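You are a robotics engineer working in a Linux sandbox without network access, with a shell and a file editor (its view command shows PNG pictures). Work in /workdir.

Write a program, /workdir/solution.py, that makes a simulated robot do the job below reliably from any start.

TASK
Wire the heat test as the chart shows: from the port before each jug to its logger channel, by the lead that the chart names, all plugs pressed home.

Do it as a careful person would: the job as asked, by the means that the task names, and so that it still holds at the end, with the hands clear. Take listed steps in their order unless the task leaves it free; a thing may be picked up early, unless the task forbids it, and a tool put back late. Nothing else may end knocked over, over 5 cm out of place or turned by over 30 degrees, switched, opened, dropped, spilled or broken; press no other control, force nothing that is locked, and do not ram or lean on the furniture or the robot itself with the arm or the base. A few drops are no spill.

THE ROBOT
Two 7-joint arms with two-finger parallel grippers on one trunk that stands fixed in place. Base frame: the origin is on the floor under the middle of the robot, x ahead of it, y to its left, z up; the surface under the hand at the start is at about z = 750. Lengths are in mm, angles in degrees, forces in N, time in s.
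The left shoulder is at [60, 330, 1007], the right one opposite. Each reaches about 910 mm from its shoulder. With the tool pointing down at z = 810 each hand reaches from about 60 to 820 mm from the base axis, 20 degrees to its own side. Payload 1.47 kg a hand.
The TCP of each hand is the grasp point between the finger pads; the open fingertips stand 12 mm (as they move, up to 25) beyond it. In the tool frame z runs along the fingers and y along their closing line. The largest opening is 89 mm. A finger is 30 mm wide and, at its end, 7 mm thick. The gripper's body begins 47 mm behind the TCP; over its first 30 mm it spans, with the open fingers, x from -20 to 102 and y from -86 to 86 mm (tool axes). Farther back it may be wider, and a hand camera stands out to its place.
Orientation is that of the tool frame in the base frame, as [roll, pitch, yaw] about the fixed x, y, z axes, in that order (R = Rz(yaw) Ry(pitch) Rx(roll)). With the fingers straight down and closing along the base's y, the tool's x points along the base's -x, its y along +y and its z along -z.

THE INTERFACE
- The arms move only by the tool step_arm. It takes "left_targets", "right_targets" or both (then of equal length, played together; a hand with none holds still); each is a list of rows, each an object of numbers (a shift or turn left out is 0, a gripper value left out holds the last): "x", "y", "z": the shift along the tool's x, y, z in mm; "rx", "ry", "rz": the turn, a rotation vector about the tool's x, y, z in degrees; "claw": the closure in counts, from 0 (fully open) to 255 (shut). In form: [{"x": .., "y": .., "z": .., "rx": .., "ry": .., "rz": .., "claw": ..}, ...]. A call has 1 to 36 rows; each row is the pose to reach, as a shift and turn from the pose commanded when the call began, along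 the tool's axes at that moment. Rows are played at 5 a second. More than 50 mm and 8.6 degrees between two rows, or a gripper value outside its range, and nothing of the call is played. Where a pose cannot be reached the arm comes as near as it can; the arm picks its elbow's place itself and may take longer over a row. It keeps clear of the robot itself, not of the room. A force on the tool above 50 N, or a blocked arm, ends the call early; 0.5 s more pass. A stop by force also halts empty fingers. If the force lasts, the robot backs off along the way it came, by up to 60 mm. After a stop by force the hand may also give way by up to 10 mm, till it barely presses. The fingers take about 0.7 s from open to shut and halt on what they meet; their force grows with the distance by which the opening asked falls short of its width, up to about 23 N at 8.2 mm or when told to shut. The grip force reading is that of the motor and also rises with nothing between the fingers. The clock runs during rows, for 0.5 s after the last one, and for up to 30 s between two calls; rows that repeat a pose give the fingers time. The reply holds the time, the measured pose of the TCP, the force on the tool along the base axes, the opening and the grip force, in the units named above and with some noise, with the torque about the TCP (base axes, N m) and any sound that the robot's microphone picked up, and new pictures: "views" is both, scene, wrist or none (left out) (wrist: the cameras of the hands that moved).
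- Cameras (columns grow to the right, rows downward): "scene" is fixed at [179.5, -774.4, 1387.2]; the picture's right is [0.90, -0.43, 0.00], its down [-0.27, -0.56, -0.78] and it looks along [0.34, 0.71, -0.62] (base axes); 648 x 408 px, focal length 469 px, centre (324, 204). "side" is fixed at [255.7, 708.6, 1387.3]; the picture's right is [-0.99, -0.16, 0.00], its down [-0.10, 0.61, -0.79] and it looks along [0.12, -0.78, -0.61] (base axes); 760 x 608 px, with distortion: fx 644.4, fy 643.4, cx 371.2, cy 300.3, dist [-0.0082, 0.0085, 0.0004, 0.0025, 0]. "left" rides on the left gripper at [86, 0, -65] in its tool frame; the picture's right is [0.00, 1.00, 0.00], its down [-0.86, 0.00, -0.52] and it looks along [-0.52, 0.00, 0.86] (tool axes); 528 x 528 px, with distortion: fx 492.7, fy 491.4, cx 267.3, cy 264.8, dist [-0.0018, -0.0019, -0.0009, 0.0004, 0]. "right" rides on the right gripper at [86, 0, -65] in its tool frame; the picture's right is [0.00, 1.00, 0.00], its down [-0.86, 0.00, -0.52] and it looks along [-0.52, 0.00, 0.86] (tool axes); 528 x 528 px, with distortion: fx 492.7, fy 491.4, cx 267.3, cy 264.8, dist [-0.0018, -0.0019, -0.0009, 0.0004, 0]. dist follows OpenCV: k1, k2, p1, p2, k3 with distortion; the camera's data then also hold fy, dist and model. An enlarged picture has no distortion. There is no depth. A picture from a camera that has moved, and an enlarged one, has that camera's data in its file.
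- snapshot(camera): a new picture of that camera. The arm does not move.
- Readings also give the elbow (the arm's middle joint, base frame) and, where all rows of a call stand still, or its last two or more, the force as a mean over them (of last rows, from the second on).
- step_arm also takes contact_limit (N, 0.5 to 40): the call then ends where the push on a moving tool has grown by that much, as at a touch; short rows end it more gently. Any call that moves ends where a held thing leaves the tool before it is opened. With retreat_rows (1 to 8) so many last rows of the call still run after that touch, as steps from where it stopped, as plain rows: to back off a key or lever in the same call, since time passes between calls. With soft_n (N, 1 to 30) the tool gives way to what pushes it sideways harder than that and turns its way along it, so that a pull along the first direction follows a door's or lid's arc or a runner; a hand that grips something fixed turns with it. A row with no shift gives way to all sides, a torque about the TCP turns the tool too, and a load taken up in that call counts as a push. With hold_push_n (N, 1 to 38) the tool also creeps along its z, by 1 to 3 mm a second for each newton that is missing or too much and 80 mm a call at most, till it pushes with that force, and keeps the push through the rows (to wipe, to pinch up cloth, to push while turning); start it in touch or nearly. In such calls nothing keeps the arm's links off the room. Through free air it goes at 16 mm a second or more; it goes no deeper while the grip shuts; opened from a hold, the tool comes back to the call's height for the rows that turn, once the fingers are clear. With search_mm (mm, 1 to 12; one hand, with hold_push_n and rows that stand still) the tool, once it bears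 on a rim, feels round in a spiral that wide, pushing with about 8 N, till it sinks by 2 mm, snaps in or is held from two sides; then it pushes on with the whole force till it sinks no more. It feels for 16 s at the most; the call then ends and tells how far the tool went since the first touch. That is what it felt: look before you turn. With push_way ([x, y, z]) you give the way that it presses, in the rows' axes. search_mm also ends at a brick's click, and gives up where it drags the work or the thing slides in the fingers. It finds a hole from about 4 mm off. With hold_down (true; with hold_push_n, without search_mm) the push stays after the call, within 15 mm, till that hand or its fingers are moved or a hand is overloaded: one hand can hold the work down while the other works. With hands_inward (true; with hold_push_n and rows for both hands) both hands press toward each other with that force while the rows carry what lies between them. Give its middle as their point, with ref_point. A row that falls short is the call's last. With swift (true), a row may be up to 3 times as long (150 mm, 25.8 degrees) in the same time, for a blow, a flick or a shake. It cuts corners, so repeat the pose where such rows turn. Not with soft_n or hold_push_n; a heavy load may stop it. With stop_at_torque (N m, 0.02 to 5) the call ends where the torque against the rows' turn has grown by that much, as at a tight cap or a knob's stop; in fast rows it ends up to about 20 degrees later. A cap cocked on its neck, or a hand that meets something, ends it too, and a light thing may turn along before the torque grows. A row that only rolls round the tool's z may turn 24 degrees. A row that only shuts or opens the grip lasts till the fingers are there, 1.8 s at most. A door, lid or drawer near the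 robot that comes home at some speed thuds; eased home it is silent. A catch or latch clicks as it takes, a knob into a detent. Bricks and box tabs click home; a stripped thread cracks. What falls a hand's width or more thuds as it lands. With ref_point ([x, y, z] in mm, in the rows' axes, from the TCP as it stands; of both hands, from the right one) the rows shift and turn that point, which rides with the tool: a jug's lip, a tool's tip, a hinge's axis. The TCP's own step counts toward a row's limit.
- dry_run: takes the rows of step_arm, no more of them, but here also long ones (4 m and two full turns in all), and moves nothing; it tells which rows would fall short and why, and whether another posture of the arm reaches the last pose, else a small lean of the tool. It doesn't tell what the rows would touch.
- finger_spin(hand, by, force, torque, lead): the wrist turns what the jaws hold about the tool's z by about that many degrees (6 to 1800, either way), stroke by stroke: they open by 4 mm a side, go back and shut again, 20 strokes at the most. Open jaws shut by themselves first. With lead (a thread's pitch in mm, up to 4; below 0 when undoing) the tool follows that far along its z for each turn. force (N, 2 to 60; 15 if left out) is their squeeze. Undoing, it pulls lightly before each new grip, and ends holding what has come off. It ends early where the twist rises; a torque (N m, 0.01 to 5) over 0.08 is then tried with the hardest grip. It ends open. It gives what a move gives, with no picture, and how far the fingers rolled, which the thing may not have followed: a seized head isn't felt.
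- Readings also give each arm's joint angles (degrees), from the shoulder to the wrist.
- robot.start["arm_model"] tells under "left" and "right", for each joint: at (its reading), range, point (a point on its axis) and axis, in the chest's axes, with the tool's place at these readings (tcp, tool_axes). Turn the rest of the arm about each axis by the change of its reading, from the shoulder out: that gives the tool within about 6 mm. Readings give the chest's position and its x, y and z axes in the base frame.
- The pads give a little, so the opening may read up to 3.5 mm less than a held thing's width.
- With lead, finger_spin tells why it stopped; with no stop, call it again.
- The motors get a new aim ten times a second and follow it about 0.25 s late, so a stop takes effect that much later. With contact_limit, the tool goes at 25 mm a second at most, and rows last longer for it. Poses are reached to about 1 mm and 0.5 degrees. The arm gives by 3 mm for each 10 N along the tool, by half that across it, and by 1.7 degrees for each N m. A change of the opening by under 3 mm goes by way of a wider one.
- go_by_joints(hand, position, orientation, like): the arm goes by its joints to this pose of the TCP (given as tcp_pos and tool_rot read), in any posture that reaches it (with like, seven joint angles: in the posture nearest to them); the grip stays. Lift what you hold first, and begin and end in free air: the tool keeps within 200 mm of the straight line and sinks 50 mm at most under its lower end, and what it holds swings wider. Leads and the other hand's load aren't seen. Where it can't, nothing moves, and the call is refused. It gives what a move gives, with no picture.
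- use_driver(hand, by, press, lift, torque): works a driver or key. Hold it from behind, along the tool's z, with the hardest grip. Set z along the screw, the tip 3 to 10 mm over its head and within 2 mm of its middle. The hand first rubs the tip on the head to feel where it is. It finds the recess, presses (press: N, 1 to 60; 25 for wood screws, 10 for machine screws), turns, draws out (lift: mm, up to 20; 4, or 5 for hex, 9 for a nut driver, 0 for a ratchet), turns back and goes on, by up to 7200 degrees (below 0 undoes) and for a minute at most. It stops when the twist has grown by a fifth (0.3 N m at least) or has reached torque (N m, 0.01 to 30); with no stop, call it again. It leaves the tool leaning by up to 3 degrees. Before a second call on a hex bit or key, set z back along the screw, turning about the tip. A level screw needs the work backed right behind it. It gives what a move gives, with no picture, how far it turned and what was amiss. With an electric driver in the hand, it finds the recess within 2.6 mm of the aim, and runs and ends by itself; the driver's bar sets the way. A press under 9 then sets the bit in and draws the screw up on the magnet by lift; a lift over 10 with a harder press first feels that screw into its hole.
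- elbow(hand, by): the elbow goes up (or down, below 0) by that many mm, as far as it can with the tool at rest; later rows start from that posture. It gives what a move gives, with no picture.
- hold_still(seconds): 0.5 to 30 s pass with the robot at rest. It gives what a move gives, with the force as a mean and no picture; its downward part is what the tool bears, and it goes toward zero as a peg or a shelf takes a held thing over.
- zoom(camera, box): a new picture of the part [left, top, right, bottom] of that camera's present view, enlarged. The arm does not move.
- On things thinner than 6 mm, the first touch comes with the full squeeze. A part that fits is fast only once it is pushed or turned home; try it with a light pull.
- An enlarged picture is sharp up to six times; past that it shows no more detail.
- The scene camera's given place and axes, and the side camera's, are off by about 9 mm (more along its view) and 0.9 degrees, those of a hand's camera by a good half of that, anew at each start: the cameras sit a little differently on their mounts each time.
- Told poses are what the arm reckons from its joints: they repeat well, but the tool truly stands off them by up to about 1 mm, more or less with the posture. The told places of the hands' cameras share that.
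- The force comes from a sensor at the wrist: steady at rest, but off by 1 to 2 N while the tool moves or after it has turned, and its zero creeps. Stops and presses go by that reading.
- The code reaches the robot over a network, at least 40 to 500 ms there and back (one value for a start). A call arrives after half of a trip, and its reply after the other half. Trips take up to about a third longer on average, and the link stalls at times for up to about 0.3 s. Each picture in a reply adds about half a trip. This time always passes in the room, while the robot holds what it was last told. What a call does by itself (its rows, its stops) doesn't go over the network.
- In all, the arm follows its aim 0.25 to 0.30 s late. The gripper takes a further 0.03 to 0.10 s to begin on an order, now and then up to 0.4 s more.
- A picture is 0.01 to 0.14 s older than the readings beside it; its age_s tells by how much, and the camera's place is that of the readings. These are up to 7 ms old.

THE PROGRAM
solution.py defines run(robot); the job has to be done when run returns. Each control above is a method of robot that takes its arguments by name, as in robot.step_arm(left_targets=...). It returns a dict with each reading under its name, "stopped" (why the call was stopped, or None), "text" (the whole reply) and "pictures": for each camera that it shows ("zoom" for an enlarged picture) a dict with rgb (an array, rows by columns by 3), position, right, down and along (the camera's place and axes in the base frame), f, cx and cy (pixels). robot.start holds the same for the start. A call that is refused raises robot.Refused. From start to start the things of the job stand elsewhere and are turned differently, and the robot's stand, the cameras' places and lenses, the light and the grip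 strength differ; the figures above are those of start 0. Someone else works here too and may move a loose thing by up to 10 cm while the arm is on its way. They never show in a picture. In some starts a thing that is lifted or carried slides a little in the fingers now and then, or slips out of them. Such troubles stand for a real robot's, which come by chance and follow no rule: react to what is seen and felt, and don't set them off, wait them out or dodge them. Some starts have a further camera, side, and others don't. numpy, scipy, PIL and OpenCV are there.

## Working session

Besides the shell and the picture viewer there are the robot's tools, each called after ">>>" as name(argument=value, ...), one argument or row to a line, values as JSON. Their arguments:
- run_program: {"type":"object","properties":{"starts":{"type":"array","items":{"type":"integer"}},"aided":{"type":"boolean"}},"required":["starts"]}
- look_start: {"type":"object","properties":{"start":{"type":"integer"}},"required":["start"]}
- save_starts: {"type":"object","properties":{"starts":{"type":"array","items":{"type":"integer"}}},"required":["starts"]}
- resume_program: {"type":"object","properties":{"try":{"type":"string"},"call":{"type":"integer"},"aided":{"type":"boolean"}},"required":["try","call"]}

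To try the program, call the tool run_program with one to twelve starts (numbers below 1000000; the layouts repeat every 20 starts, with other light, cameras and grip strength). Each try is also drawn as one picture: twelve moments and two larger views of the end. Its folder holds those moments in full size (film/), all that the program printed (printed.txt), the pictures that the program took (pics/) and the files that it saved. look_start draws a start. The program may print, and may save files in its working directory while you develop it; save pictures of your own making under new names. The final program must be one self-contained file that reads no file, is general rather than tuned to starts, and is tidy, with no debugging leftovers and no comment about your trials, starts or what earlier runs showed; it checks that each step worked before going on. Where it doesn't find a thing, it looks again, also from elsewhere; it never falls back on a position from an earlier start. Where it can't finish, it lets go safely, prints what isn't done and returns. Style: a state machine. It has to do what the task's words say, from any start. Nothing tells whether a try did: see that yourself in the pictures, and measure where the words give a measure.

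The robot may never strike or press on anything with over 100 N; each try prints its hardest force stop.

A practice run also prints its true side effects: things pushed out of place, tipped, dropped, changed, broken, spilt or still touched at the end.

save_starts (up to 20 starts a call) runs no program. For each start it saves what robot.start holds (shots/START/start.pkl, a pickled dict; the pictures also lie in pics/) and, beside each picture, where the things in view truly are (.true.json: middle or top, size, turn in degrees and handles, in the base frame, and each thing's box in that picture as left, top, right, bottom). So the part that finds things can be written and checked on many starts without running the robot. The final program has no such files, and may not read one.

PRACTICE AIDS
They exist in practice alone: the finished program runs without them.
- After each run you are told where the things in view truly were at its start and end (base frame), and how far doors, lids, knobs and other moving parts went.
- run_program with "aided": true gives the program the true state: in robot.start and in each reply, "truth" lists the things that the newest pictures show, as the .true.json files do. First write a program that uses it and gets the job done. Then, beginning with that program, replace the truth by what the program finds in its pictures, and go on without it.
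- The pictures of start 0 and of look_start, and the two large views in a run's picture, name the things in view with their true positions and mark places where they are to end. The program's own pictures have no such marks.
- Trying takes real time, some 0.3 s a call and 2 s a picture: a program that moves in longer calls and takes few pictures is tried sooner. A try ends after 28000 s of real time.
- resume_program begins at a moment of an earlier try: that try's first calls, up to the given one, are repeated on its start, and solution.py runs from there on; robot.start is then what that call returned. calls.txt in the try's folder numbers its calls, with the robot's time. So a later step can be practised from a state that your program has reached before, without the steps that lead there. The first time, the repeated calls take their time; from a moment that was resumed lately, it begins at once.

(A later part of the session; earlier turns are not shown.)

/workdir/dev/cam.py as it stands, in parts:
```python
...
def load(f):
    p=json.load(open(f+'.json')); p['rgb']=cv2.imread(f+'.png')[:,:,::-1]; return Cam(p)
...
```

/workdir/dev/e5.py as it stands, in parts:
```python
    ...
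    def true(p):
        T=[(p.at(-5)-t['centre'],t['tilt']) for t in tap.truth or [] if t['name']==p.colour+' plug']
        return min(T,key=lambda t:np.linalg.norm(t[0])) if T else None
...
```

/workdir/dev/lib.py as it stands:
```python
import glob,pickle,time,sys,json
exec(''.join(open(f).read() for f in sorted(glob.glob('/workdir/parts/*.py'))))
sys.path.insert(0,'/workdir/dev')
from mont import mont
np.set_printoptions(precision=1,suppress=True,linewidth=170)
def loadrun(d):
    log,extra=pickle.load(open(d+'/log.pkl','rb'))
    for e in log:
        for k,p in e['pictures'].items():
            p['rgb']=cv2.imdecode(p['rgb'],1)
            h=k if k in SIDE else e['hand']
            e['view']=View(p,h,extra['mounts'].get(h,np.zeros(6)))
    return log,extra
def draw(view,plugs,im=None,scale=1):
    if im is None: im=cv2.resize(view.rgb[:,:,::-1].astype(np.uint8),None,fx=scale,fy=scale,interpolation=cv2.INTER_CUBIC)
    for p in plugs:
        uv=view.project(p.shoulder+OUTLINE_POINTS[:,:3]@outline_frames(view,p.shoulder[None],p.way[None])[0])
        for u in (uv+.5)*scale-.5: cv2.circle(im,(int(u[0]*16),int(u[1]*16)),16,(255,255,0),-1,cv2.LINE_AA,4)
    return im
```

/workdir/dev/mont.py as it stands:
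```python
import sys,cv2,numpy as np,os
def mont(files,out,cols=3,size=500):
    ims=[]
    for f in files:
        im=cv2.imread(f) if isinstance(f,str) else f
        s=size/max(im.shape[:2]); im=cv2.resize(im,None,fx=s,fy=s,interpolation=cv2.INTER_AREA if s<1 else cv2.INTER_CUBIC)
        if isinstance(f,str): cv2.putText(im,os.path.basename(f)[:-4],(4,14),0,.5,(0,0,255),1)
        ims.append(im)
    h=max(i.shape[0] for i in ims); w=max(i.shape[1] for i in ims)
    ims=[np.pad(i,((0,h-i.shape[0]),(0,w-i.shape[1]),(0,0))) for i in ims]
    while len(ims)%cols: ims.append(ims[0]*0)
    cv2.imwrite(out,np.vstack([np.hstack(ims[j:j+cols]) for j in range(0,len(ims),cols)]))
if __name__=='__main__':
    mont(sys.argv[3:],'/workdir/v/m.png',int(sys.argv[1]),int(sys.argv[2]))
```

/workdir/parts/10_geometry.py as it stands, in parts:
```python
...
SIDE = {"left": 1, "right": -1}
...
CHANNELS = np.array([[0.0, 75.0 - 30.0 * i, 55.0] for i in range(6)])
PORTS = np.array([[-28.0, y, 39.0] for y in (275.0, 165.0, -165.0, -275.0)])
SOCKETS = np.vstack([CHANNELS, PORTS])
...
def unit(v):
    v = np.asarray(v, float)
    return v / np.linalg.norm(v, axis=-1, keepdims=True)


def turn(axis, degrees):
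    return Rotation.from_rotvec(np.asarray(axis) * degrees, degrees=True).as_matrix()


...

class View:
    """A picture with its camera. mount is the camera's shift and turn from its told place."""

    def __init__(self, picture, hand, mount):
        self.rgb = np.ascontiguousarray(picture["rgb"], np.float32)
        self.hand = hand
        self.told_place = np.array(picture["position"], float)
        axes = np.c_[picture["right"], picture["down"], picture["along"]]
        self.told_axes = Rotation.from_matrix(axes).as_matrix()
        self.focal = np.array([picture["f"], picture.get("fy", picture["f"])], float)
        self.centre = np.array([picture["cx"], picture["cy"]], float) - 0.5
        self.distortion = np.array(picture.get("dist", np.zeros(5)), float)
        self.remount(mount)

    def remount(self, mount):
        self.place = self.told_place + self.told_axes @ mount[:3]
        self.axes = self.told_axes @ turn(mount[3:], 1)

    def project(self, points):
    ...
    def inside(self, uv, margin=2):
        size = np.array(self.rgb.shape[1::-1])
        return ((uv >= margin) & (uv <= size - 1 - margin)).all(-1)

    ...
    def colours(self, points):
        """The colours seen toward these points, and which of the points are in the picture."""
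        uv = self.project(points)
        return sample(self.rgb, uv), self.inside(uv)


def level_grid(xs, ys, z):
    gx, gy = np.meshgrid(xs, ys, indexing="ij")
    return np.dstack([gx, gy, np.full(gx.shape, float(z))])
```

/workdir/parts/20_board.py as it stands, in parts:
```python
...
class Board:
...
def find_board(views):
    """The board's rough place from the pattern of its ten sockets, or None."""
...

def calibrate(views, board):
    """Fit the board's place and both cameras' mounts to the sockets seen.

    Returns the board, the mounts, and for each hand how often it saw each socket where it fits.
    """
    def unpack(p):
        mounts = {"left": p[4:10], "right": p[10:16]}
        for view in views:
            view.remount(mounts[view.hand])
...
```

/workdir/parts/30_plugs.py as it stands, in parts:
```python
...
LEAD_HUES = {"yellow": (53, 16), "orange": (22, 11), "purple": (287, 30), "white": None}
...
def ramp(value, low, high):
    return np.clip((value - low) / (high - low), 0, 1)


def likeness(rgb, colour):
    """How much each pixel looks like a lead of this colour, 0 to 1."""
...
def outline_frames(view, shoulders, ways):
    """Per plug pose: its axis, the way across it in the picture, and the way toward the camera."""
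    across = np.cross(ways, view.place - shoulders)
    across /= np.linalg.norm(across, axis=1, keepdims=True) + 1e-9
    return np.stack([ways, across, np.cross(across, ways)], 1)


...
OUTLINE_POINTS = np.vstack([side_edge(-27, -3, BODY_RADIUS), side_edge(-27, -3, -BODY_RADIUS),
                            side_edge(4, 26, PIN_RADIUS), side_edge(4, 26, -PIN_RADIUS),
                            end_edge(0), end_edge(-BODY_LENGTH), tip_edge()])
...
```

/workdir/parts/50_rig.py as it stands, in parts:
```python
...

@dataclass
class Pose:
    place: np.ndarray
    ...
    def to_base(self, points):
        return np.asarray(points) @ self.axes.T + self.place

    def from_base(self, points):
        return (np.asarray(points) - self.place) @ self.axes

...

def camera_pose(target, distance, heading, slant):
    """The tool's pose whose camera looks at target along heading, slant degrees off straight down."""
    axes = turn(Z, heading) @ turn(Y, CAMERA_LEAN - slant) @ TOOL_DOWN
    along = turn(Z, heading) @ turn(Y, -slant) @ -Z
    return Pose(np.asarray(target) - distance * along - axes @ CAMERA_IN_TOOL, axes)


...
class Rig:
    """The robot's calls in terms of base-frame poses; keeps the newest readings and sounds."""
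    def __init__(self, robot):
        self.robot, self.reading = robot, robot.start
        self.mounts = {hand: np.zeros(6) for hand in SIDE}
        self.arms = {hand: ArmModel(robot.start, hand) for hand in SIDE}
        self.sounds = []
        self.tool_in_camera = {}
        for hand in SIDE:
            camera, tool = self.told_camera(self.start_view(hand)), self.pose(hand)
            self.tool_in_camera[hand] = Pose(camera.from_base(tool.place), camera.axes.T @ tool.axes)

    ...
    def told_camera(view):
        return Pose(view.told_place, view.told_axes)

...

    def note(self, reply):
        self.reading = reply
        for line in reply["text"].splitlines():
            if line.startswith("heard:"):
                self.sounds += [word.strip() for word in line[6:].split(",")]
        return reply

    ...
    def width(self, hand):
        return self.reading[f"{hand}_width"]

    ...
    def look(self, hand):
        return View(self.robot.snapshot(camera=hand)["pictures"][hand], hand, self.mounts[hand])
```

View /workdir/v/m.png

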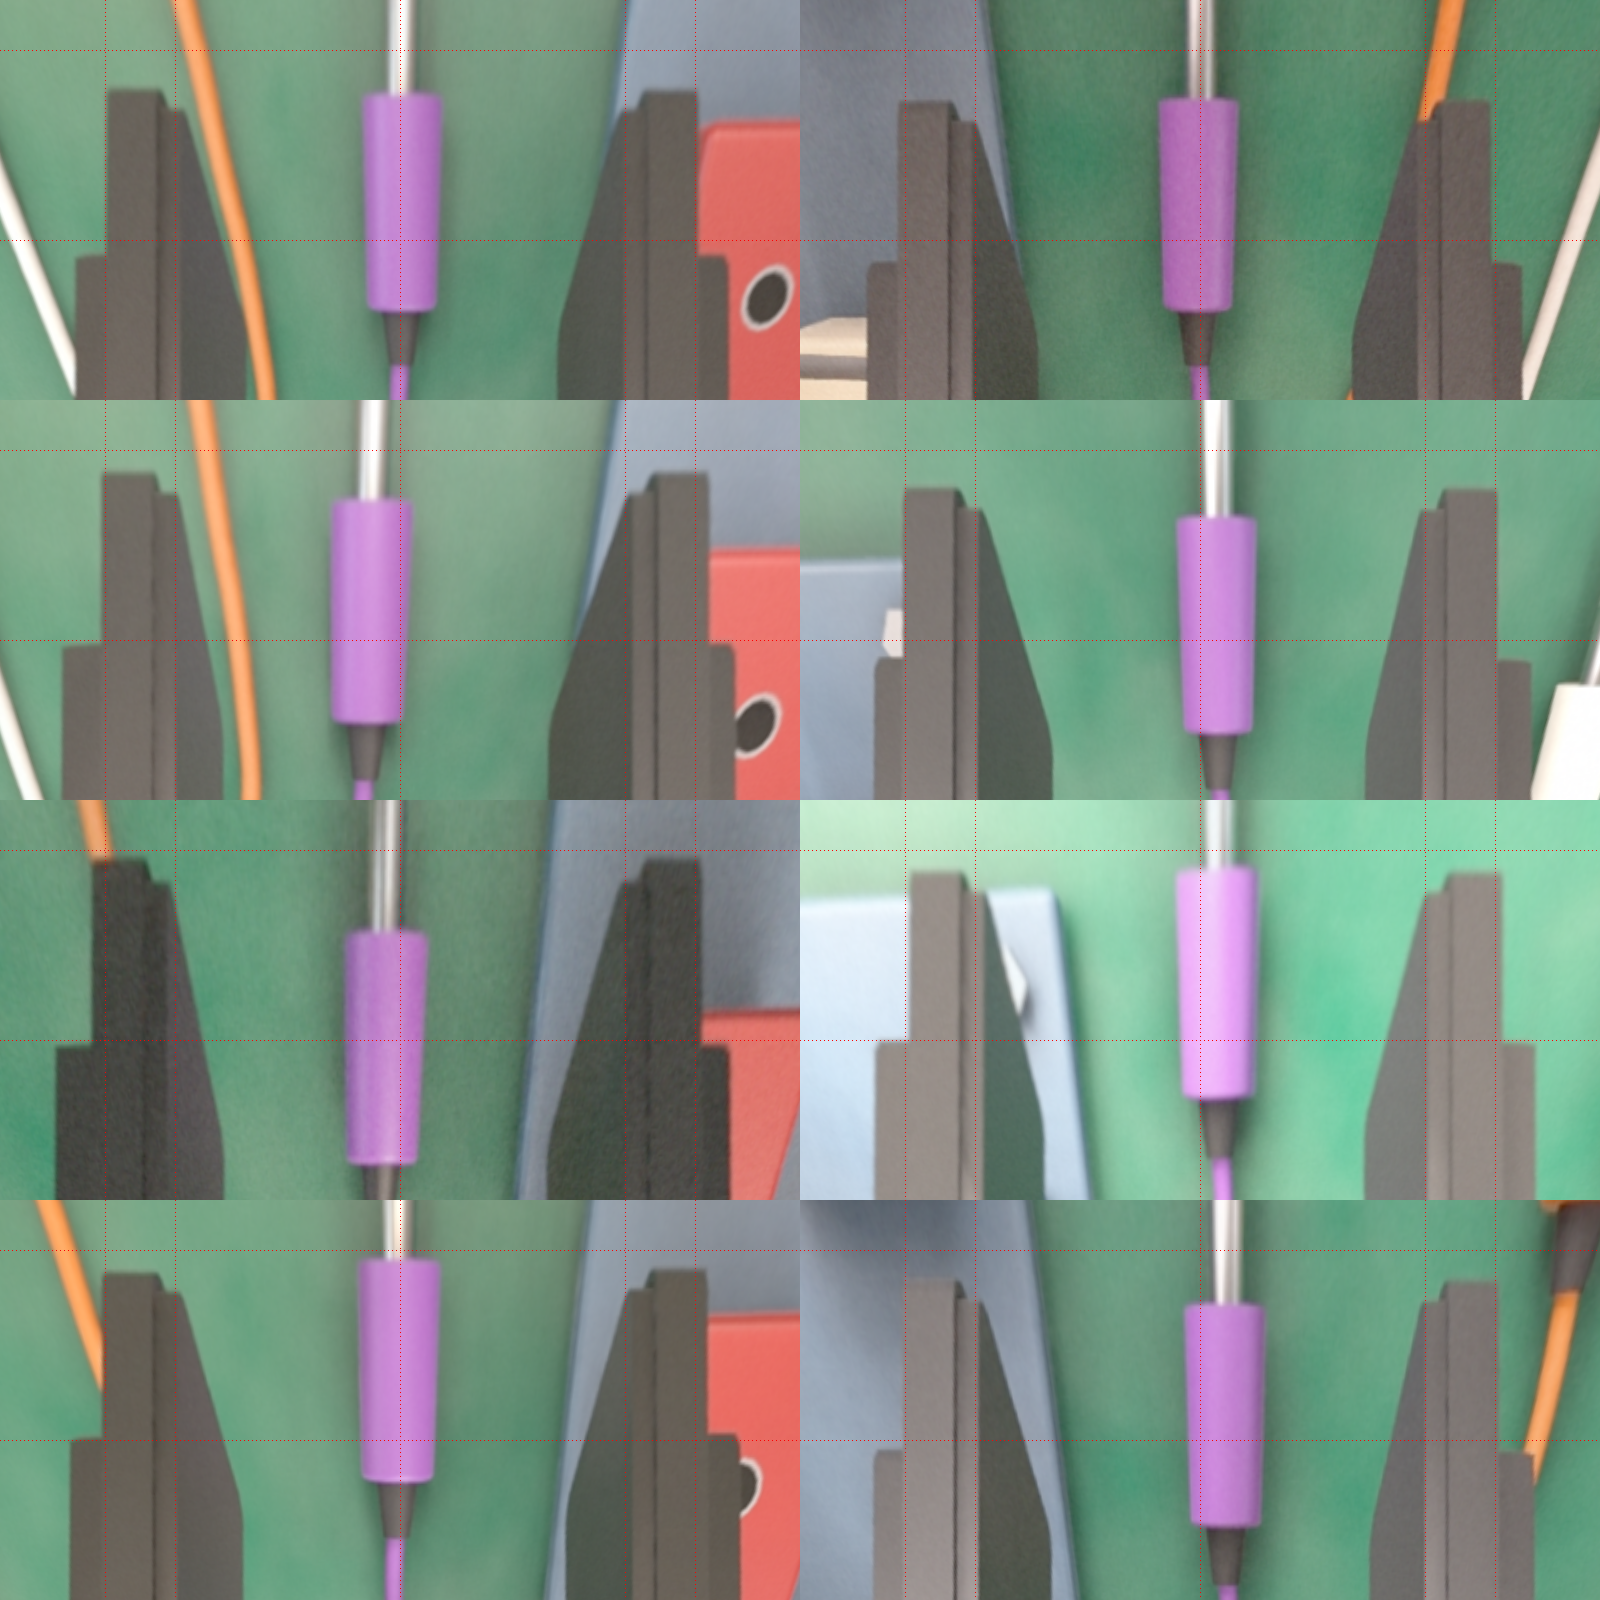

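```bash
cd /workdir; cat > dev/a1.py <<'E'
exec(open('dev/lib.py').read())
ims=[]
for s in (0,3,14,9):
    log,ex=loadrun(f'runs/008_start{s}')
    ims+=[e['view'].rgb[::-1,::-1,::-1].astype(np.uint8) for e in log if e['tag']=='chart']
mont([ims[i] for i in (0,1,3,4,5,6)],'v/m.png',3,528)
E
python3 dev/a1.py
```

```text
(no output)
```

View /workdir/v/m.png

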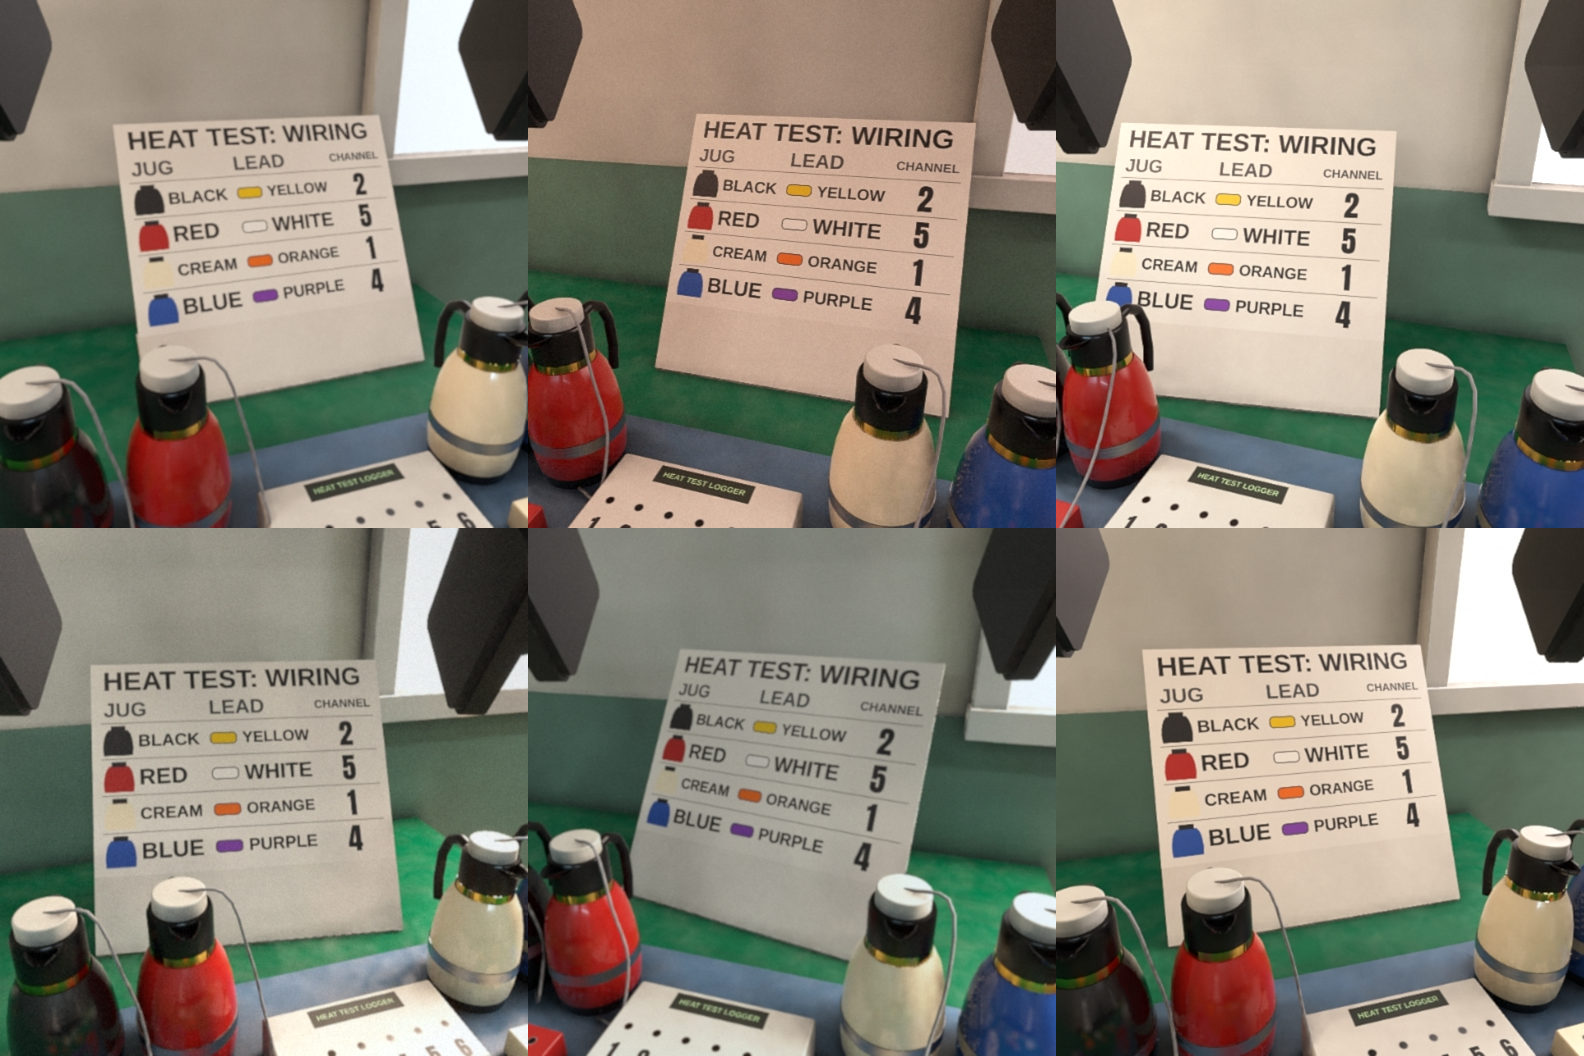

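```bash
cd /workdir; cat > dev/a1.py <<'E'
exec(open('dev/lib.py').read())
from scipy.optimize import minimize
ims=[]
for s in (0,3,14,9):
    log,ex=loadrun(f'runs/008_start{s}')
    E=[e for e in log if e['tag']=='chart']
    t=[t for t in E[0]['truth'] if 'chart' in t['name']][0]
    def grid(p,us,hs):
        U,H=np.meshgrid(us,hs)
        P=np.dstack([(H-176)*np.tan(np.radians(p[1]))+p[0],-U,H-176])
        return P@turn(Z,t['yaw']+90+p[2]).T+t['centre']
    def cost(p,sg):
        G=grid(p,np.arange(-170,170,1.),np.arange(340,130,-1.))
        a,b=[e['view'].colours(G)[0].mean(2) for e in E]
        a,b=[cv2.GaussianBlur(i,(0,0),sg)-cv2.GaussianBlur(i,(0,0),20) for i in(a,b)]
        return -np.corrcoef(a.ravel(),b.ravel())[0,1]
    p=min(([dx,l,0] for dx in range(-80,41,10) for l in range(0,40,5)),key=lambda p:cost(p,4))
    p=np.array(p,float); r=minimize(cost,p,args=(1.5,),method='Nelder-Mead',options=dict(initial_simplex=np.vstack([p,p+np.diag([4,2,1])])))
    print(s,t['centre'],t['yaw'],t['size'],r.x,r.fun)
    im=E[0]['view'].colours(grid(r.x,np.arange(-230,230,.6),np.arange(370,80,-.6)))[0][:,:,::-1].astype(np.uint8).copy()
    for u in range(-200,201,50): im[::6,int((u+230)/.6)]=(255,0,0)
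    for h in range(100,351,50): im[int((370-h)/.6),::6]=(255,0,0)
    ims.append(im)
mont(ims,'v/m.png',2,767)
for s in range(20):
    import os
    T={t['name']:t for f in glob.glob(f'shots/{s}/pics/*.true.json') for t in (lambda j:j if isinstance(j,list) else j['things'])(json.load(open(f)))}
    print(s,T['wiring chart']['centre'],T['wiring chart']['yaw'],T['wiring chart']['size'],end=' | ')
E
python3 dev/a1.py
```

```text
Traceback (most recent call last):
  File "/workdir/dev/a1.py", line 7, in <module>
    t=[t for t in E[0]['truth'] if 'chart' in t['name']][0]
      ~~~~~~~~~~~~~~~~~~~~~~~~~~~~~~~~~~~~~~~~~~~~~~~~~~^^^
IndexError: list index out of range
```

View /workdir/v/m.png

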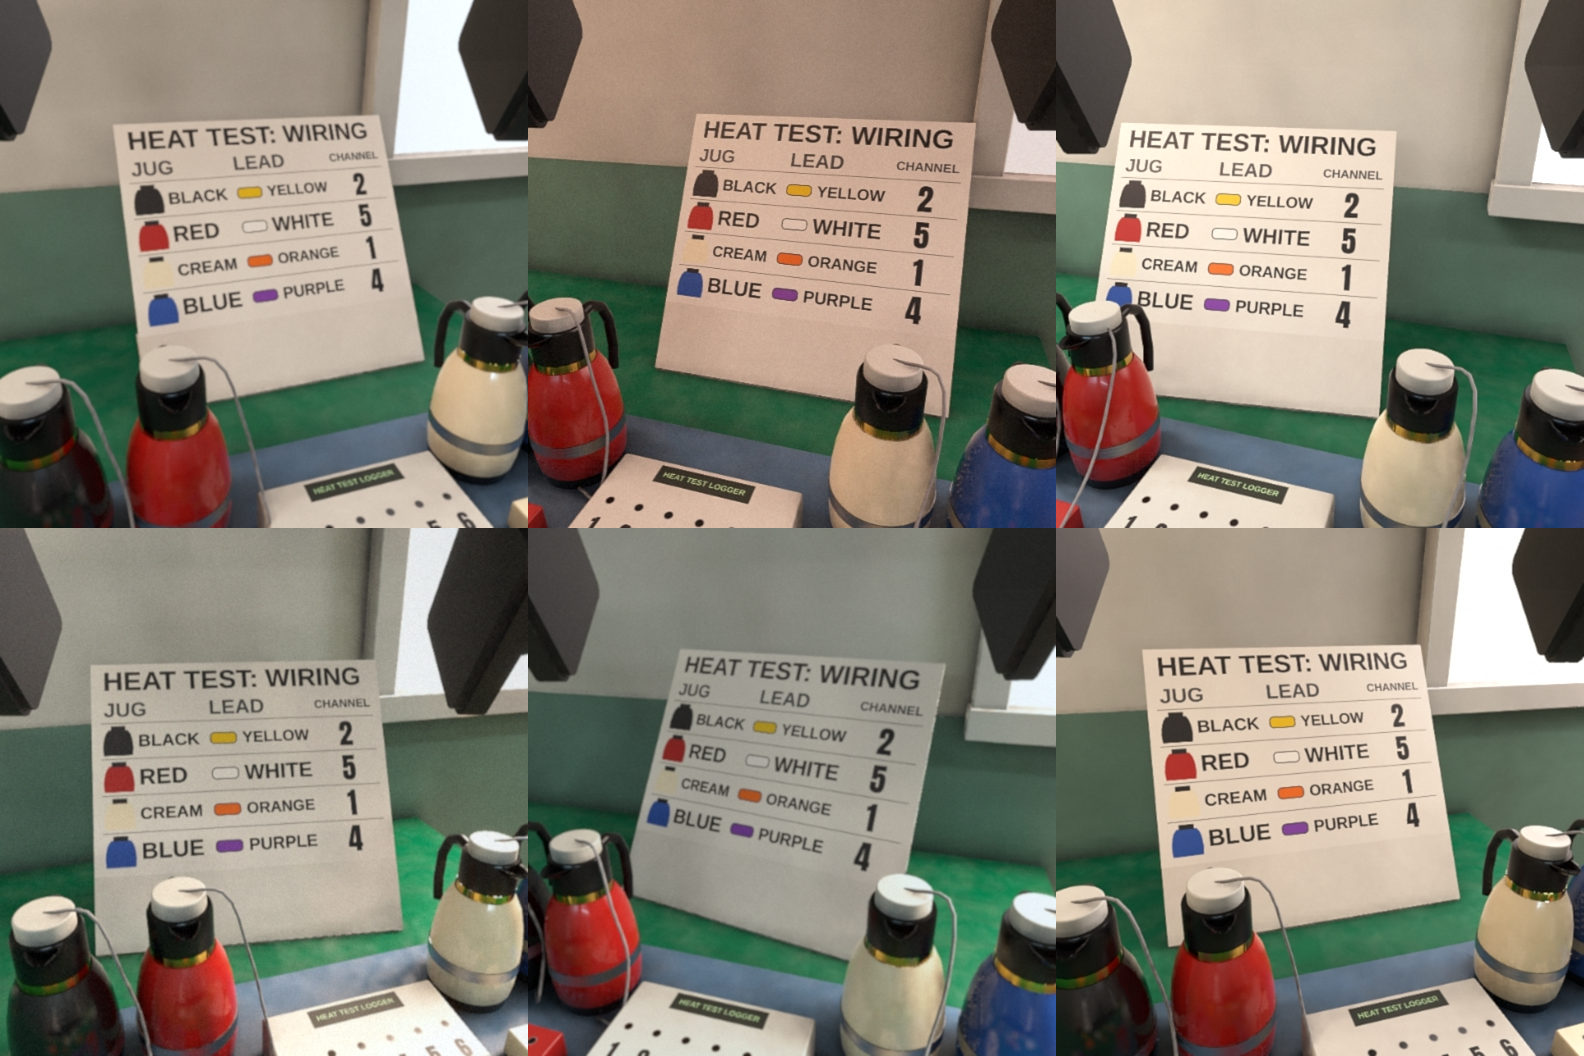

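```bash
cd /workdir; sed -i "s/t=\[t for t in E\[0\]\['truth'\] if/t=[t for e in log for t in e['truth'] or [] if/" dev/a1.py; python3 dev/a1.py
```

```text
0 [841.0, -95.0, 926.0] -89.0 [420.0, 218.0, 352.0] [-8.3 30.1 -0.4] -0.9877681859771826
3 [887.0, -9.0, 926.0] -82.0 [420.0, 218.0, 352.0] [-19.   30.2  -0.2] -0.9806827959861183
14 [953.0, 17.0, 926.0] -99.0 [420.0, 218.0, 352.0] [-6.9 30.5 -0.6] -0.9722433345584705
9 [826.0, 40.0, 926.0] -90.0 [420.0, 218.0, 352.0] [-20.5  30.   -0.5] -0.9890946479151146Traceback (most recent call last):
  File "/workdir/dev/a1.py", line 28, in <module>
    print(s,T['wiring chart']['centre'],T['wiring chart']['yaw'],T['wiring chart']['size'],end=' | ')
            ~^^^^^^^^^^^^^^^^
KeyError: 'wiring chart'
```

View /workdir/v/m.png

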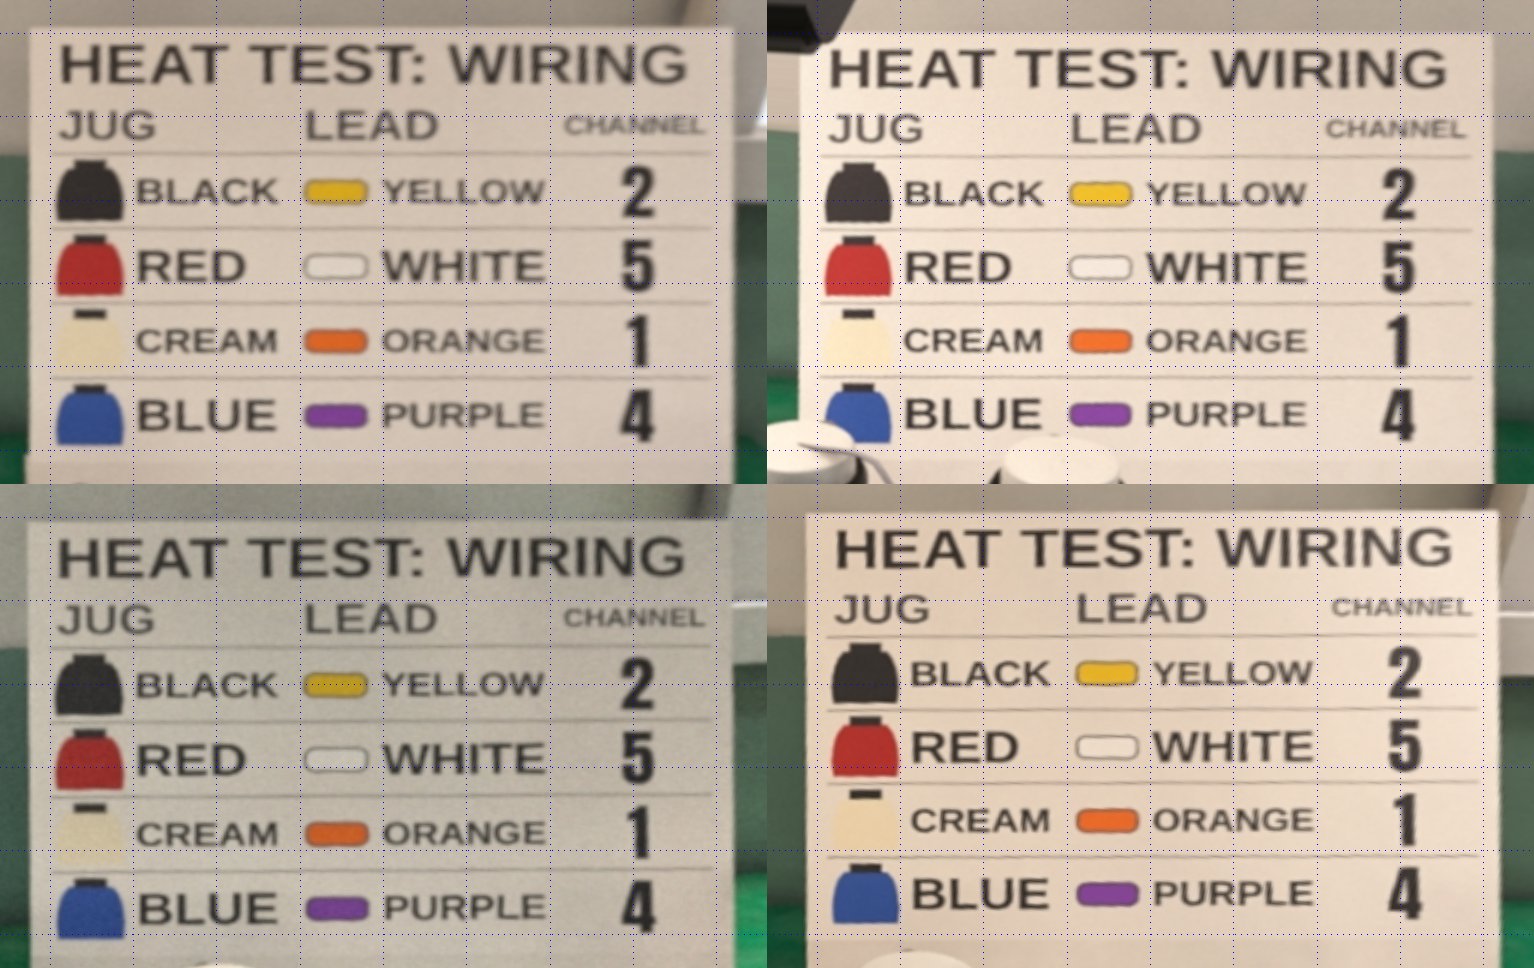

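```bash
cd /workdir; python3 - <<'E'
import re
g=open('parts/10_geometry.py').read()
r=open('parts/50_rig.py').read()
i=r.index('@dataclass\nclass Pose'); j=r.index('def camera_pose')
pose=r[i:j]; r=r[:i]+r[j:]
g=g.replace('class View:',pose+'class View:')
g=g.replace('''    """A picture with its camera. mount is the camera's shift and turn from its told place."""

    def __init__(self, picture, hand, mount):
        self.rgb = np.ascontiguousarray(picture["rgb"], np.float32)
        self.hand = hand
        self.told_place = np.array(picture["position"], float)
        axes = np.c_[picture["right"], picture["down"], picture["along"]]
        self.told_axes = Rotation.from_matrix(axes).as_matrix()
''','''    """A hand camera's picture. mount is the camera's shift and turn from its told place."""

    def __init__(self, picture, hand, mount, tool, opening):
        self.rgb = np.ascontiguousarray(picture["rgb"], np.float32)
        self.hand, self.tool, self.opening = hand, tool, opening
        self.told = told_camera(picture)
''')
g=g.replace('class View:','''def told_camera(picture):
    axes = np.c_[picture["right"], picture["down"], picture["along"]]
    return Pose(np.array(picture["position"], float), Rotation.from_matrix(axes).as_matrix())


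class View:''')
g=g.replace('self.told_place','self.told.place').replace('self.told_axes','self.told.axes')
open('parts/10_geometry.py','w').write(g)
i=r.index('            camera, tool = self.told_camera(self.start_view'); j=r.index('    def note(')
r=r[:i]+'''            camera, tool = told_camera(robot.start["pictures"][hand]), self.pose(hand)
            self.tool_in_camera[hand] = Pose(camera.from_base(tool.place), camera.axes.T @ tool.axes)

    def view(self, hand, picture):
        camera, tool = told_camera(picture), self.tool_in_camera[hand]
        tool = Pose(camera.to_base(tool.place), camera.axes @ tool.axes)
        return View(picture, hand, self.mounts[hand], tool, self.width(hand))

'''+r[j:]
r=r.replace('''        return View(self.robot.snapshot(camera=hand)["pictures"][hand], hand, self.mounts[hand])''','''        return self.view(hand, self.robot.snapshot(camera=hand)["pictures"][hand])''')
open('parts/50_rig.py','w').write(r)
b=open('parts/20_board.py').read()
i=b.index('def calibrate')
b=b[:i]+'''# A fingertip's outline at this opening, in the tool's plane x = 15: its edges' ends as (y from the pad, z).
SURVEY_OPENING = 45.0
FINGER_EDGES = np.array([[(3.0, 21.8), (6.7, 21.8)], [(7.5, 21.0), (7.5, 7.0)],
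                         [(8.3, 5.0), (10.0, 5.0)], [(10.8, 4.0), (10.8, -6.0)]])


def finger_points(view, side, places):
    y, z = np.moveaxis(places, -1, 0)
    return view.tool.to_base(np.stack([np.full_like(y, 15.0), side * (view.opening / 2 + y), z], -1))


def find_finger(view, side, reach):
    """The pixel of the first point of a fingertip's outline, within reach of where it should be, or None."""
    span = np.linspace(-reach, reach, 61)
    shifts = np.stack(np.meshgrid(span, span), -1).reshape(-1, 1, 1, 2)
    places = np.linspace(FINGER_EDGES[:, 0], FINGER_EDGES[:, 1], 6) + shifts
    outward = unit(FINGER_EDGES[:, 1] - FINGER_EDGES[:, 0]) @ [[0, 0.45], [-0.45, 0]]
    inner, outer = (view.colours(finger_points(view, side, places + way))[0].max(-1) for way in (-outward, outward))
    scores = np.sqrt(np.maximum((outer - inner) / (outer + inner + 20), 0).mean(1)).mean(1)
    if scores.max() < 0.3:
        return None
    return view.project(finger_points(view, side, places[scores.argmax(), 0, 0]))


def calibrate(views, board):
    """Fit the board's place and both cameras' mounts to the sockets and fingertips seen.

    Returns the board and the mounts, or None if too little was seen where it fits.
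    """
    def unpack(p):
        mounts = {"left": p[4:10], "right": p[10:16]}
        for view in views:
            view.remount(mounts[view.hand])
        return Board(p[:3], p[3]), mounts

    def misses(p):
        places = unpack(p)[0].to_base(SOCKETS)
        sightings = [(view, places[k], uv) for view, k, uv in sockets] + fingers
        return np.reshape([(view.project(place) - uv) / view.focal * np.linalg.norm(place - view.place)
                           for view, place, uv in sightings], (-1, 2))

    start = fit = np.r_[board.origin, board.yaw, np.zeros(12)]
    spread = np.r_[50, 50, 1, 10, np.tile([4, 4, 6, 0.5, 0.5, 0.5], 2)]
    for reach in (14, 6, 3):
        places = unpack(fit)[0].to_base(SOCKETS)
        sockets = [(view, k, uv) for view in views for k, place in enumerate(places)
                   if (uv := find_socket(view, place, reach)) is not None]
        fingers = [(view, finger_points(view, side, FINGER_EDGES[0, 0]), uv) for view in views for side in (1, -1)
                   if abs(view.opening - SURVEY_OPENING) < 3 and (uv := find_finger(view, side, reach)) is not None]
        fit = least_squares(lambda p: np.r_[misses(p).ravel(), 0.6 * (p - start) / spread],
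                            fit, loss="soft_l1", f_scale=0.7).x
    fitting = np.split(np.linalg.norm(misses(fit), axis=1) < 1.5, [len(sockets)])
    for sightings, fits, needed in zip((sockets, fingers), fitting, (12, 4)):
        hands = [view.hand for view, _, _ in itertools.compress(sightings, fits)]
        if min(map(hands.count, SIDE)) < needed:
            return None
    return unpack(fit)


'''
open('parts/20_board.py','w').write(b)
E
cat > parts/40_chart.py <<'E'
# ---------------------------------------------------------------- the chart

CHART_LEAN = 30.0
RULE_HEIGHTS = 277.0 - 44.7 * np.arange(4)  # of the ruled line over each row
RULE_END, JUG_COLUMN, LEAD_COLUMN, CHANNEL_COLUMN = 197.0, -176.0, -28.0, 152.0


@dataclass
class Chart:
    board: Board
    ahead: float
    yaw: float
    right: float = 0.0

    def picture(self, view, across, heights):
        """The chart's face, upright, at these places to the right of its middle and over the table."""
        across, heights = np.meshgrid(across + self.right, heights)
        face = np.dstack([(heights - 176) * np.tan(np.radians(CHART_LEAN)), -across, heights])
        return view.colours(self.board.to_base(face @ turn(Z, self.yaw).T + self.ahead * X))[0]


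def find_chart(view, board):
    """The chart behind the board, from its ruled lines, or None."""
    across = np.arange(-420.0, 480.0, 3.0)
    window = np.arange(-150.0, RULE_END + 45, 3.0)
    pattern = np.sign(RULE_END - window) / len(window)
    heights = np.add.outer(RULE_HEIGHTS, (-3.5, 0, 3.5)).ravel()
    top, chart = 0.35, None
    for ahead, yaw in itertools.product(np.arange(240.0, 460.0, 3.0), np.arange(-24.0, 24.1, 1.0)):
        grey = Chart(board, ahead, yaw).picture(view, across, heights).mean(2)
        ruled = ramp(np.minimum(grey[::3], grey[2::3]) / (grey[1::3] + 1), 1.01, 1.06).mean(0)
        scores = np.correlate(2 * ruled - 1, pattern)
        if scores.max() > top:
            top, chart = scores.max(), Chart(board, ahead, yaw, across[scores.argmax()] - window[0])
    return chart


def glyph(picture):
    """The shape of the largest dark mark in a picture, as a vector whose products are correlations."""
    grey = picture.mean(2)
    ink = ramp(grey, np.percentile(grey, 75) + 1, np.percentile(grey, 3))
    marks, count = ndimage.label(ink > 0.5)
    largest = np.argmax(ndimage.sum_labels(ink, marks, range(1, count + 1)))
    shape = cv2.resize(ink[ndimage.find_objects(marks)[largest]], (12, 20), interpolation=cv2.INTER_AREA)
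    return unit(shape.ravel() - shape.mean() + 1e-9)


def channel_labels(views, board):
    """For each view that shows them all, the glyphs printed before the six channels."""
    grids = [board.to_base(level_grid(x - np.arange(10, 43, 0.5), y - np.arange(-13, 13, 0.5), z))
             for x, y, z in CHANNELS]
    return [[glyph(view.colours(grid)[0]) for grid in grids] for view in views
            if view.inside(view.project(grids)).all()]


def port_colours(views, board):
    """The colour of each port, which is that of its jug, or None if one isn't seen."""
    ring = turn(np.arange(0, 360, 20.0)[:, None] * Z, 1) @ (9 * X)
    seen = [[view.colours(port + ring)[0] for view in views if find_socket(view, port, 3) is not None]
            for port in board.to_base(PORTS)]
    return np.array([np.median(np.vstack(colours), 0) for colours in seen]) if all(seen) else None


def tint(rgb):
    """Colours in terms that depend little on the light."""
    logs = np.log(rgb + 25)
    return logs - 0.6 * logs.mean(-1, keepdims=True)


def read_chart(view, board, labels, ports):
    """For each lead's colour its port and channel as indices of SOCKETS, or None if in doubt."""
    chart = find_chart(view, board)
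    if chart is None:
        return None
    jugs, leads, channels = [], [], []
    for middle in RULE_HEIGHTS - 22.5:
        cell = chart.picture(view, CHANNEL_COLUMN + np.arange(-30, 30, 0.5), middle - np.arange(-19, 19, 0.5))
        channels.append((np.array(labels) @ glyph(cell)).max(0))
        jug, lead = (np.median(chart.picture(view, column + np.arange(-9, 10), middle + np.arange(-3, 4)), (0, 1))
                     * 215 / np.median(cell + 1, (0, 1)) for column in (JUG_COLUMN, LEAD_COLUMN))
        jugs.append(1 - np.linalg.norm(tint(ports) - tint(jug), axis=1))
        leads.append([likeness(lead, colour) for colour in LEAD_HUES])
    columns = []
    for matches, needed in ((leads, 0.5), (jugs, 0.4), (channels, 0.75)):
        best = np.argmax(matches, 1).tolist()
        if len(set(best)) < len(best) or np.max(matches, 1).min() < needed:
            return None
        columns.append(best)
    return {list(LEAD_HUES)[lead]: (len(CHANNELS) + jug, channel) for lead, jug, channel in zip(*columns)}


E
cat > dev/lib.py <<'E'
import glob,pickle,time,sys,json,re,os
exec(''.join(open(f).read() for f in sorted(glob.glob('/workdir/parts/*.py'))))
sys.path.insert(0,'/workdir/dev')
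from mont import mont
np.set_printoptions(precision=1,suppress=True,linewidth=170)
def loadrun(d):
    log,extra=pickle.load(open(d+'/log.pkl','rb'))
    st=extra.get('start') or pickle.load(open('/workdir/shots/%s/start.pkl'%re.search(r'start(\d+)',d)[1],'rb'))
    class R: start=st
    rig=Rig(R); rig.mounts=extra.get('mounts') or rig.mounts
    extra['views0']=[rig.view(h,st['pictures'][h]) for h in SIDE]; extra['rig']=rig
    for e in log:
        for k,p in e['pictures'].items():
            p['rgb']=cv2.imdecode(p['rgb'],1)
            h=k if k in SIDE else e['hand']
            if h not in SIDE: continue
            rig.reading=e['reading']; e['view']=rig.view(h,p)
    return log,extra
def draw(view,plugs,im=None,scale=1):
    if im is None: im=cv2.resize(view.rgb[:,:,::-1].astype(np.uint8),None,fx=scale,fy=scale,interpolation=cv2.INTER_CUBIC)
    for p in plugs:
        uv=view.project(p.shoulder+OUTLINE_POINTS[:,:3]@outline_frames(view,p.shoulder[None],p.way[None])[0])
        for u in (uv+.5)*scale-.5: cv2.circle(im,(int(u[0]*16),int(u[1]*16)),16,(255,255,0),-1,cv2.LINE_AA,4)
    return im
E
cat > dev/a1.py <<'E'
exec(open('dev/lib.py').read())
src=open('parts/40_chart.py').read().replace("        best = np.argmax(matches, 1).tolist()\n","        best = np.argmax(matches, 1).tolist(); print('    ',best,np.sort(matches,1)[:,-2:].astype(float).round(2).tolist())\n").replace("    return chart\n","    print('   ',round(top,2),chart.ahead,chart.yaw,chart.right)\n    return chart\n")
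exec(src)
TRUE={0:(467,-70),3:(567,-120),14:(617,-20),9:(467,30)}
for s in (0,3,14,9):
    log,ex=loadrun(f'runs/008_start{s}')
    V=ex['views0']+[e['view'] for e in log if e['tag']=='cal']
    N=[e['view'] for e in log if e['tag']=='near' and e['view'].opening>40]
    fs=find_socket
    find_socket=lambda v,p,r: None if any(v is n for n in N) else fs(v,p,r)
    t=time.time(); b,m=calibrate(V+N,find_board(ex['views0'])); find_socket=fs
    print(s,b.origin-[*TRUE[s],750],round(b.yaw,2),m,round(time.time()-t,1))
    V+=[e['view'] for e in log if e['tag']=='plugs'][:2]
    for e in log: e['view'].remount(m[e['hand']])
    L=channel_labels(V,b); P=port_colours(V,b); print(len(L),P.tolist())
    for e in log:
        if e['tag']=='chart':
            t=time.time(); print(read_chart(e['view'],b,L,P),round(time.time()-t,1))
E
python3 dev/a1.py | sed -E 's/\.[0-9]{5,}//g'
```

```text
0 [0.2 0.7 0.5] 0.08 {'left': array([-1. , -1.3,  6.8,  0.1, -0.4,  0.1]), 'right': array([ 1.2, -3.4,  8. ,  0.5, -0.3, -0.3])} 4.6
6 [[78, 69, 66], [209, 59, 53], [253, 235, 198], [79, 102, 166]]
    0.95 369.0 0.0 27.0
     [0, 3, 1, 2] [[0.0, 1.0], [0.0, 1.0], [0.0, 1.0], [0.0, 1.0]]
     [0, 1, 2, 3] [[0.42, 0.82], [0.33, 0.86], [0.39, 0.91], [0.29, 0.79]]
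     [1, 4, 0, 3] [[0.49, 0.99], [0.53, 0.99], [0.54, 0.99], [0.49, 0.98]]
{'yellow': (6, 1), 'white': (7, 4), 'orange': (8, 0), 'purple': (9, 3)} 1.9
    1.0 369.0 0.0 27.0
     [0, 3, 1, 2] [[0.0, 1.0], [0.0, 1.0], [0.0, 1.0], [0.0, 1.0]]
     [0, 1, 2, 3] [[0.46, 0.95], [0.38, 0.84], [0.39, 0.91], [0.32, 0.83]]
     [1, 4, 0, 3] [[0.44, 0.99], [0.54, 0.98], [0.5, 0.99], [0.44, 0.99]]
{'yellow': (6, 1), 'white': (7, 4), 'orange': (8, 0), 'purple': (9, 3)} 1.9
3 [-0.4  0.7 -0.5] 0.09 {'left': array([-6.4,  0.8,  1.3, -0.6,  0.4, -0.6]), 'right': array([ 0.5, -1.3,  4.6,  0. ,  0. , -0.4])} 3.6
6 [[93, 83, 80], [227, 72, 65], [252, 241, 205], [85, 114.0, 184]]
    1.0 321.0 8.0 -111.0
     [0, 3, 1, 2] [[0.0, 1.0], [0.0, 1.0], [0.0, 1.0], [0.0, 1.0]]
     [0, 1, 2, 3] [[0.43, 0.84], [0.36, 0.87], [0.44, 0.92], [0.32, 0.81]]
     [1, 4, 0, 3] [[0.49, 0.99], [0.54, 0.99], [0.55, 0.99], [0.48, 0.99]]
{'yellow': (6, 1), 'white': (7, 4), 'orange': (8, 0), 'purple': (9, 3)} 2.1
    0.99 321.0 8.0 -111.0
     [0, 3, 1, 2] [[0.0, 1.0], [0.0, 1.0], [0.0, 1.0], [0.0, 1.0]]
     [0, 1, 2, 3] [[0.47, 0.92], [0.42, 0.84], [0.46, 0.91], [0.33, 0.82]]
     [1, 4, 0, 3] [[0.49, 0.99], [0.57, 0.98], [0.53, 1.0], [0.45, 0.99]]
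{'yellow': (6, 1), 'white': (7, 4), 'orange': (8, 0), 'purple': (9, 3)} 2.8
14 [ 0.2  1.1 -1.9] 0.16 {'left': array([-3.4,  5.7, -4. ,  0. ,  0. ,  0.2]), 'right': array([-2.1, -2.2, -0.7,  0.1,  0.1,  0.4])} 3.8
6 [[71, 63, 59], [207, 61, 54], [228, 238, 243], [156, 182, 244]]
    0.97 315.0 -10.0 -42.0
     [0, 3, 1, 2] [[0.0, 1.0], [0.0, 1.0], [0.0, 1.0], [0.0, 1.0]]
     [0, 1, 2, 3] [[0.31, 0.87], [0.37, 0.84], [0.63, 0.87], [0.26, 0.47]]
     [1, 4, 0, 3] [[0.52, 0.98], [0.52, 0.98], [0.54, 0.99], [0.5, 0.97]]
{'yellow': (6, 1), 'white': (7, 4), 'orange': (8, 0), 'purple': (9, 3)} 2.0
    1.0 318.0 -9.0 -39.0
     [0, 3, 1, 2] [[0.0, 1.0], [0.0, 1.0], [0.0, 1.0], [0.0, 1.0]]
     [0, 1, 2, 3] [[0.22, 0.84], [0.3, 0.85], [0.63, 0.84], [0.22, 0.38]]
None 2.7
9 [-0.1  0.8  0.4] 0.04 {'left': array([ 0.3, -1.9,  6.4,  0.5, -0.5, -0.4]), 'right': array([ 1.6, -0.5, -0.5,  0. , -0.1,  0.5])} 3.8
6 [[88.625, 77, 70], [217, 66, 58], [254, 254, 235], [116, 144, 232]]
    1.0 348.0 0.0 -6.0
     [0, 3, 1, 2] [[0.0, 1.0], [0.0, 1.0], [0.0, 1.0], [0.0, 1.0]]
     [0, 1, 2, 3] [[0.23, 0.74], [0.37, 0.82], [0.47, 0.84], [0.28, 0.62]]
     [1, 4, 0, 3] [[0.5, 0.99], [0.57, 0.96], [0.49, 0.99], [0.47, 0.99]]
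{'yellow': (6, 1), 'white': (7, 4), 'orange': (8, 0), 'purple': (9, 3)} 1.9
    1.0 348.0 0.0 -9.0
     [0, 3, 1, 2] [[0.0, 1.0], [0.0, 1.0], [0.0, 1.0], [0.0, 1.0]]
     [0, 1, 2, 3] [[0.25, 0.79], [0.39, 0.81], [0.5, 0.81], [0.28, 0.59]]
     [1, 4, 0, 3] [[0.49, 1.0], [0.54, 0.98], [0.48, 0.99], [0.46, 1.0]]
{'yellow': (6, 1), 'white': (7, 4), 'orange': (8, 0), 'purple': (9, 3)} 2.6
```

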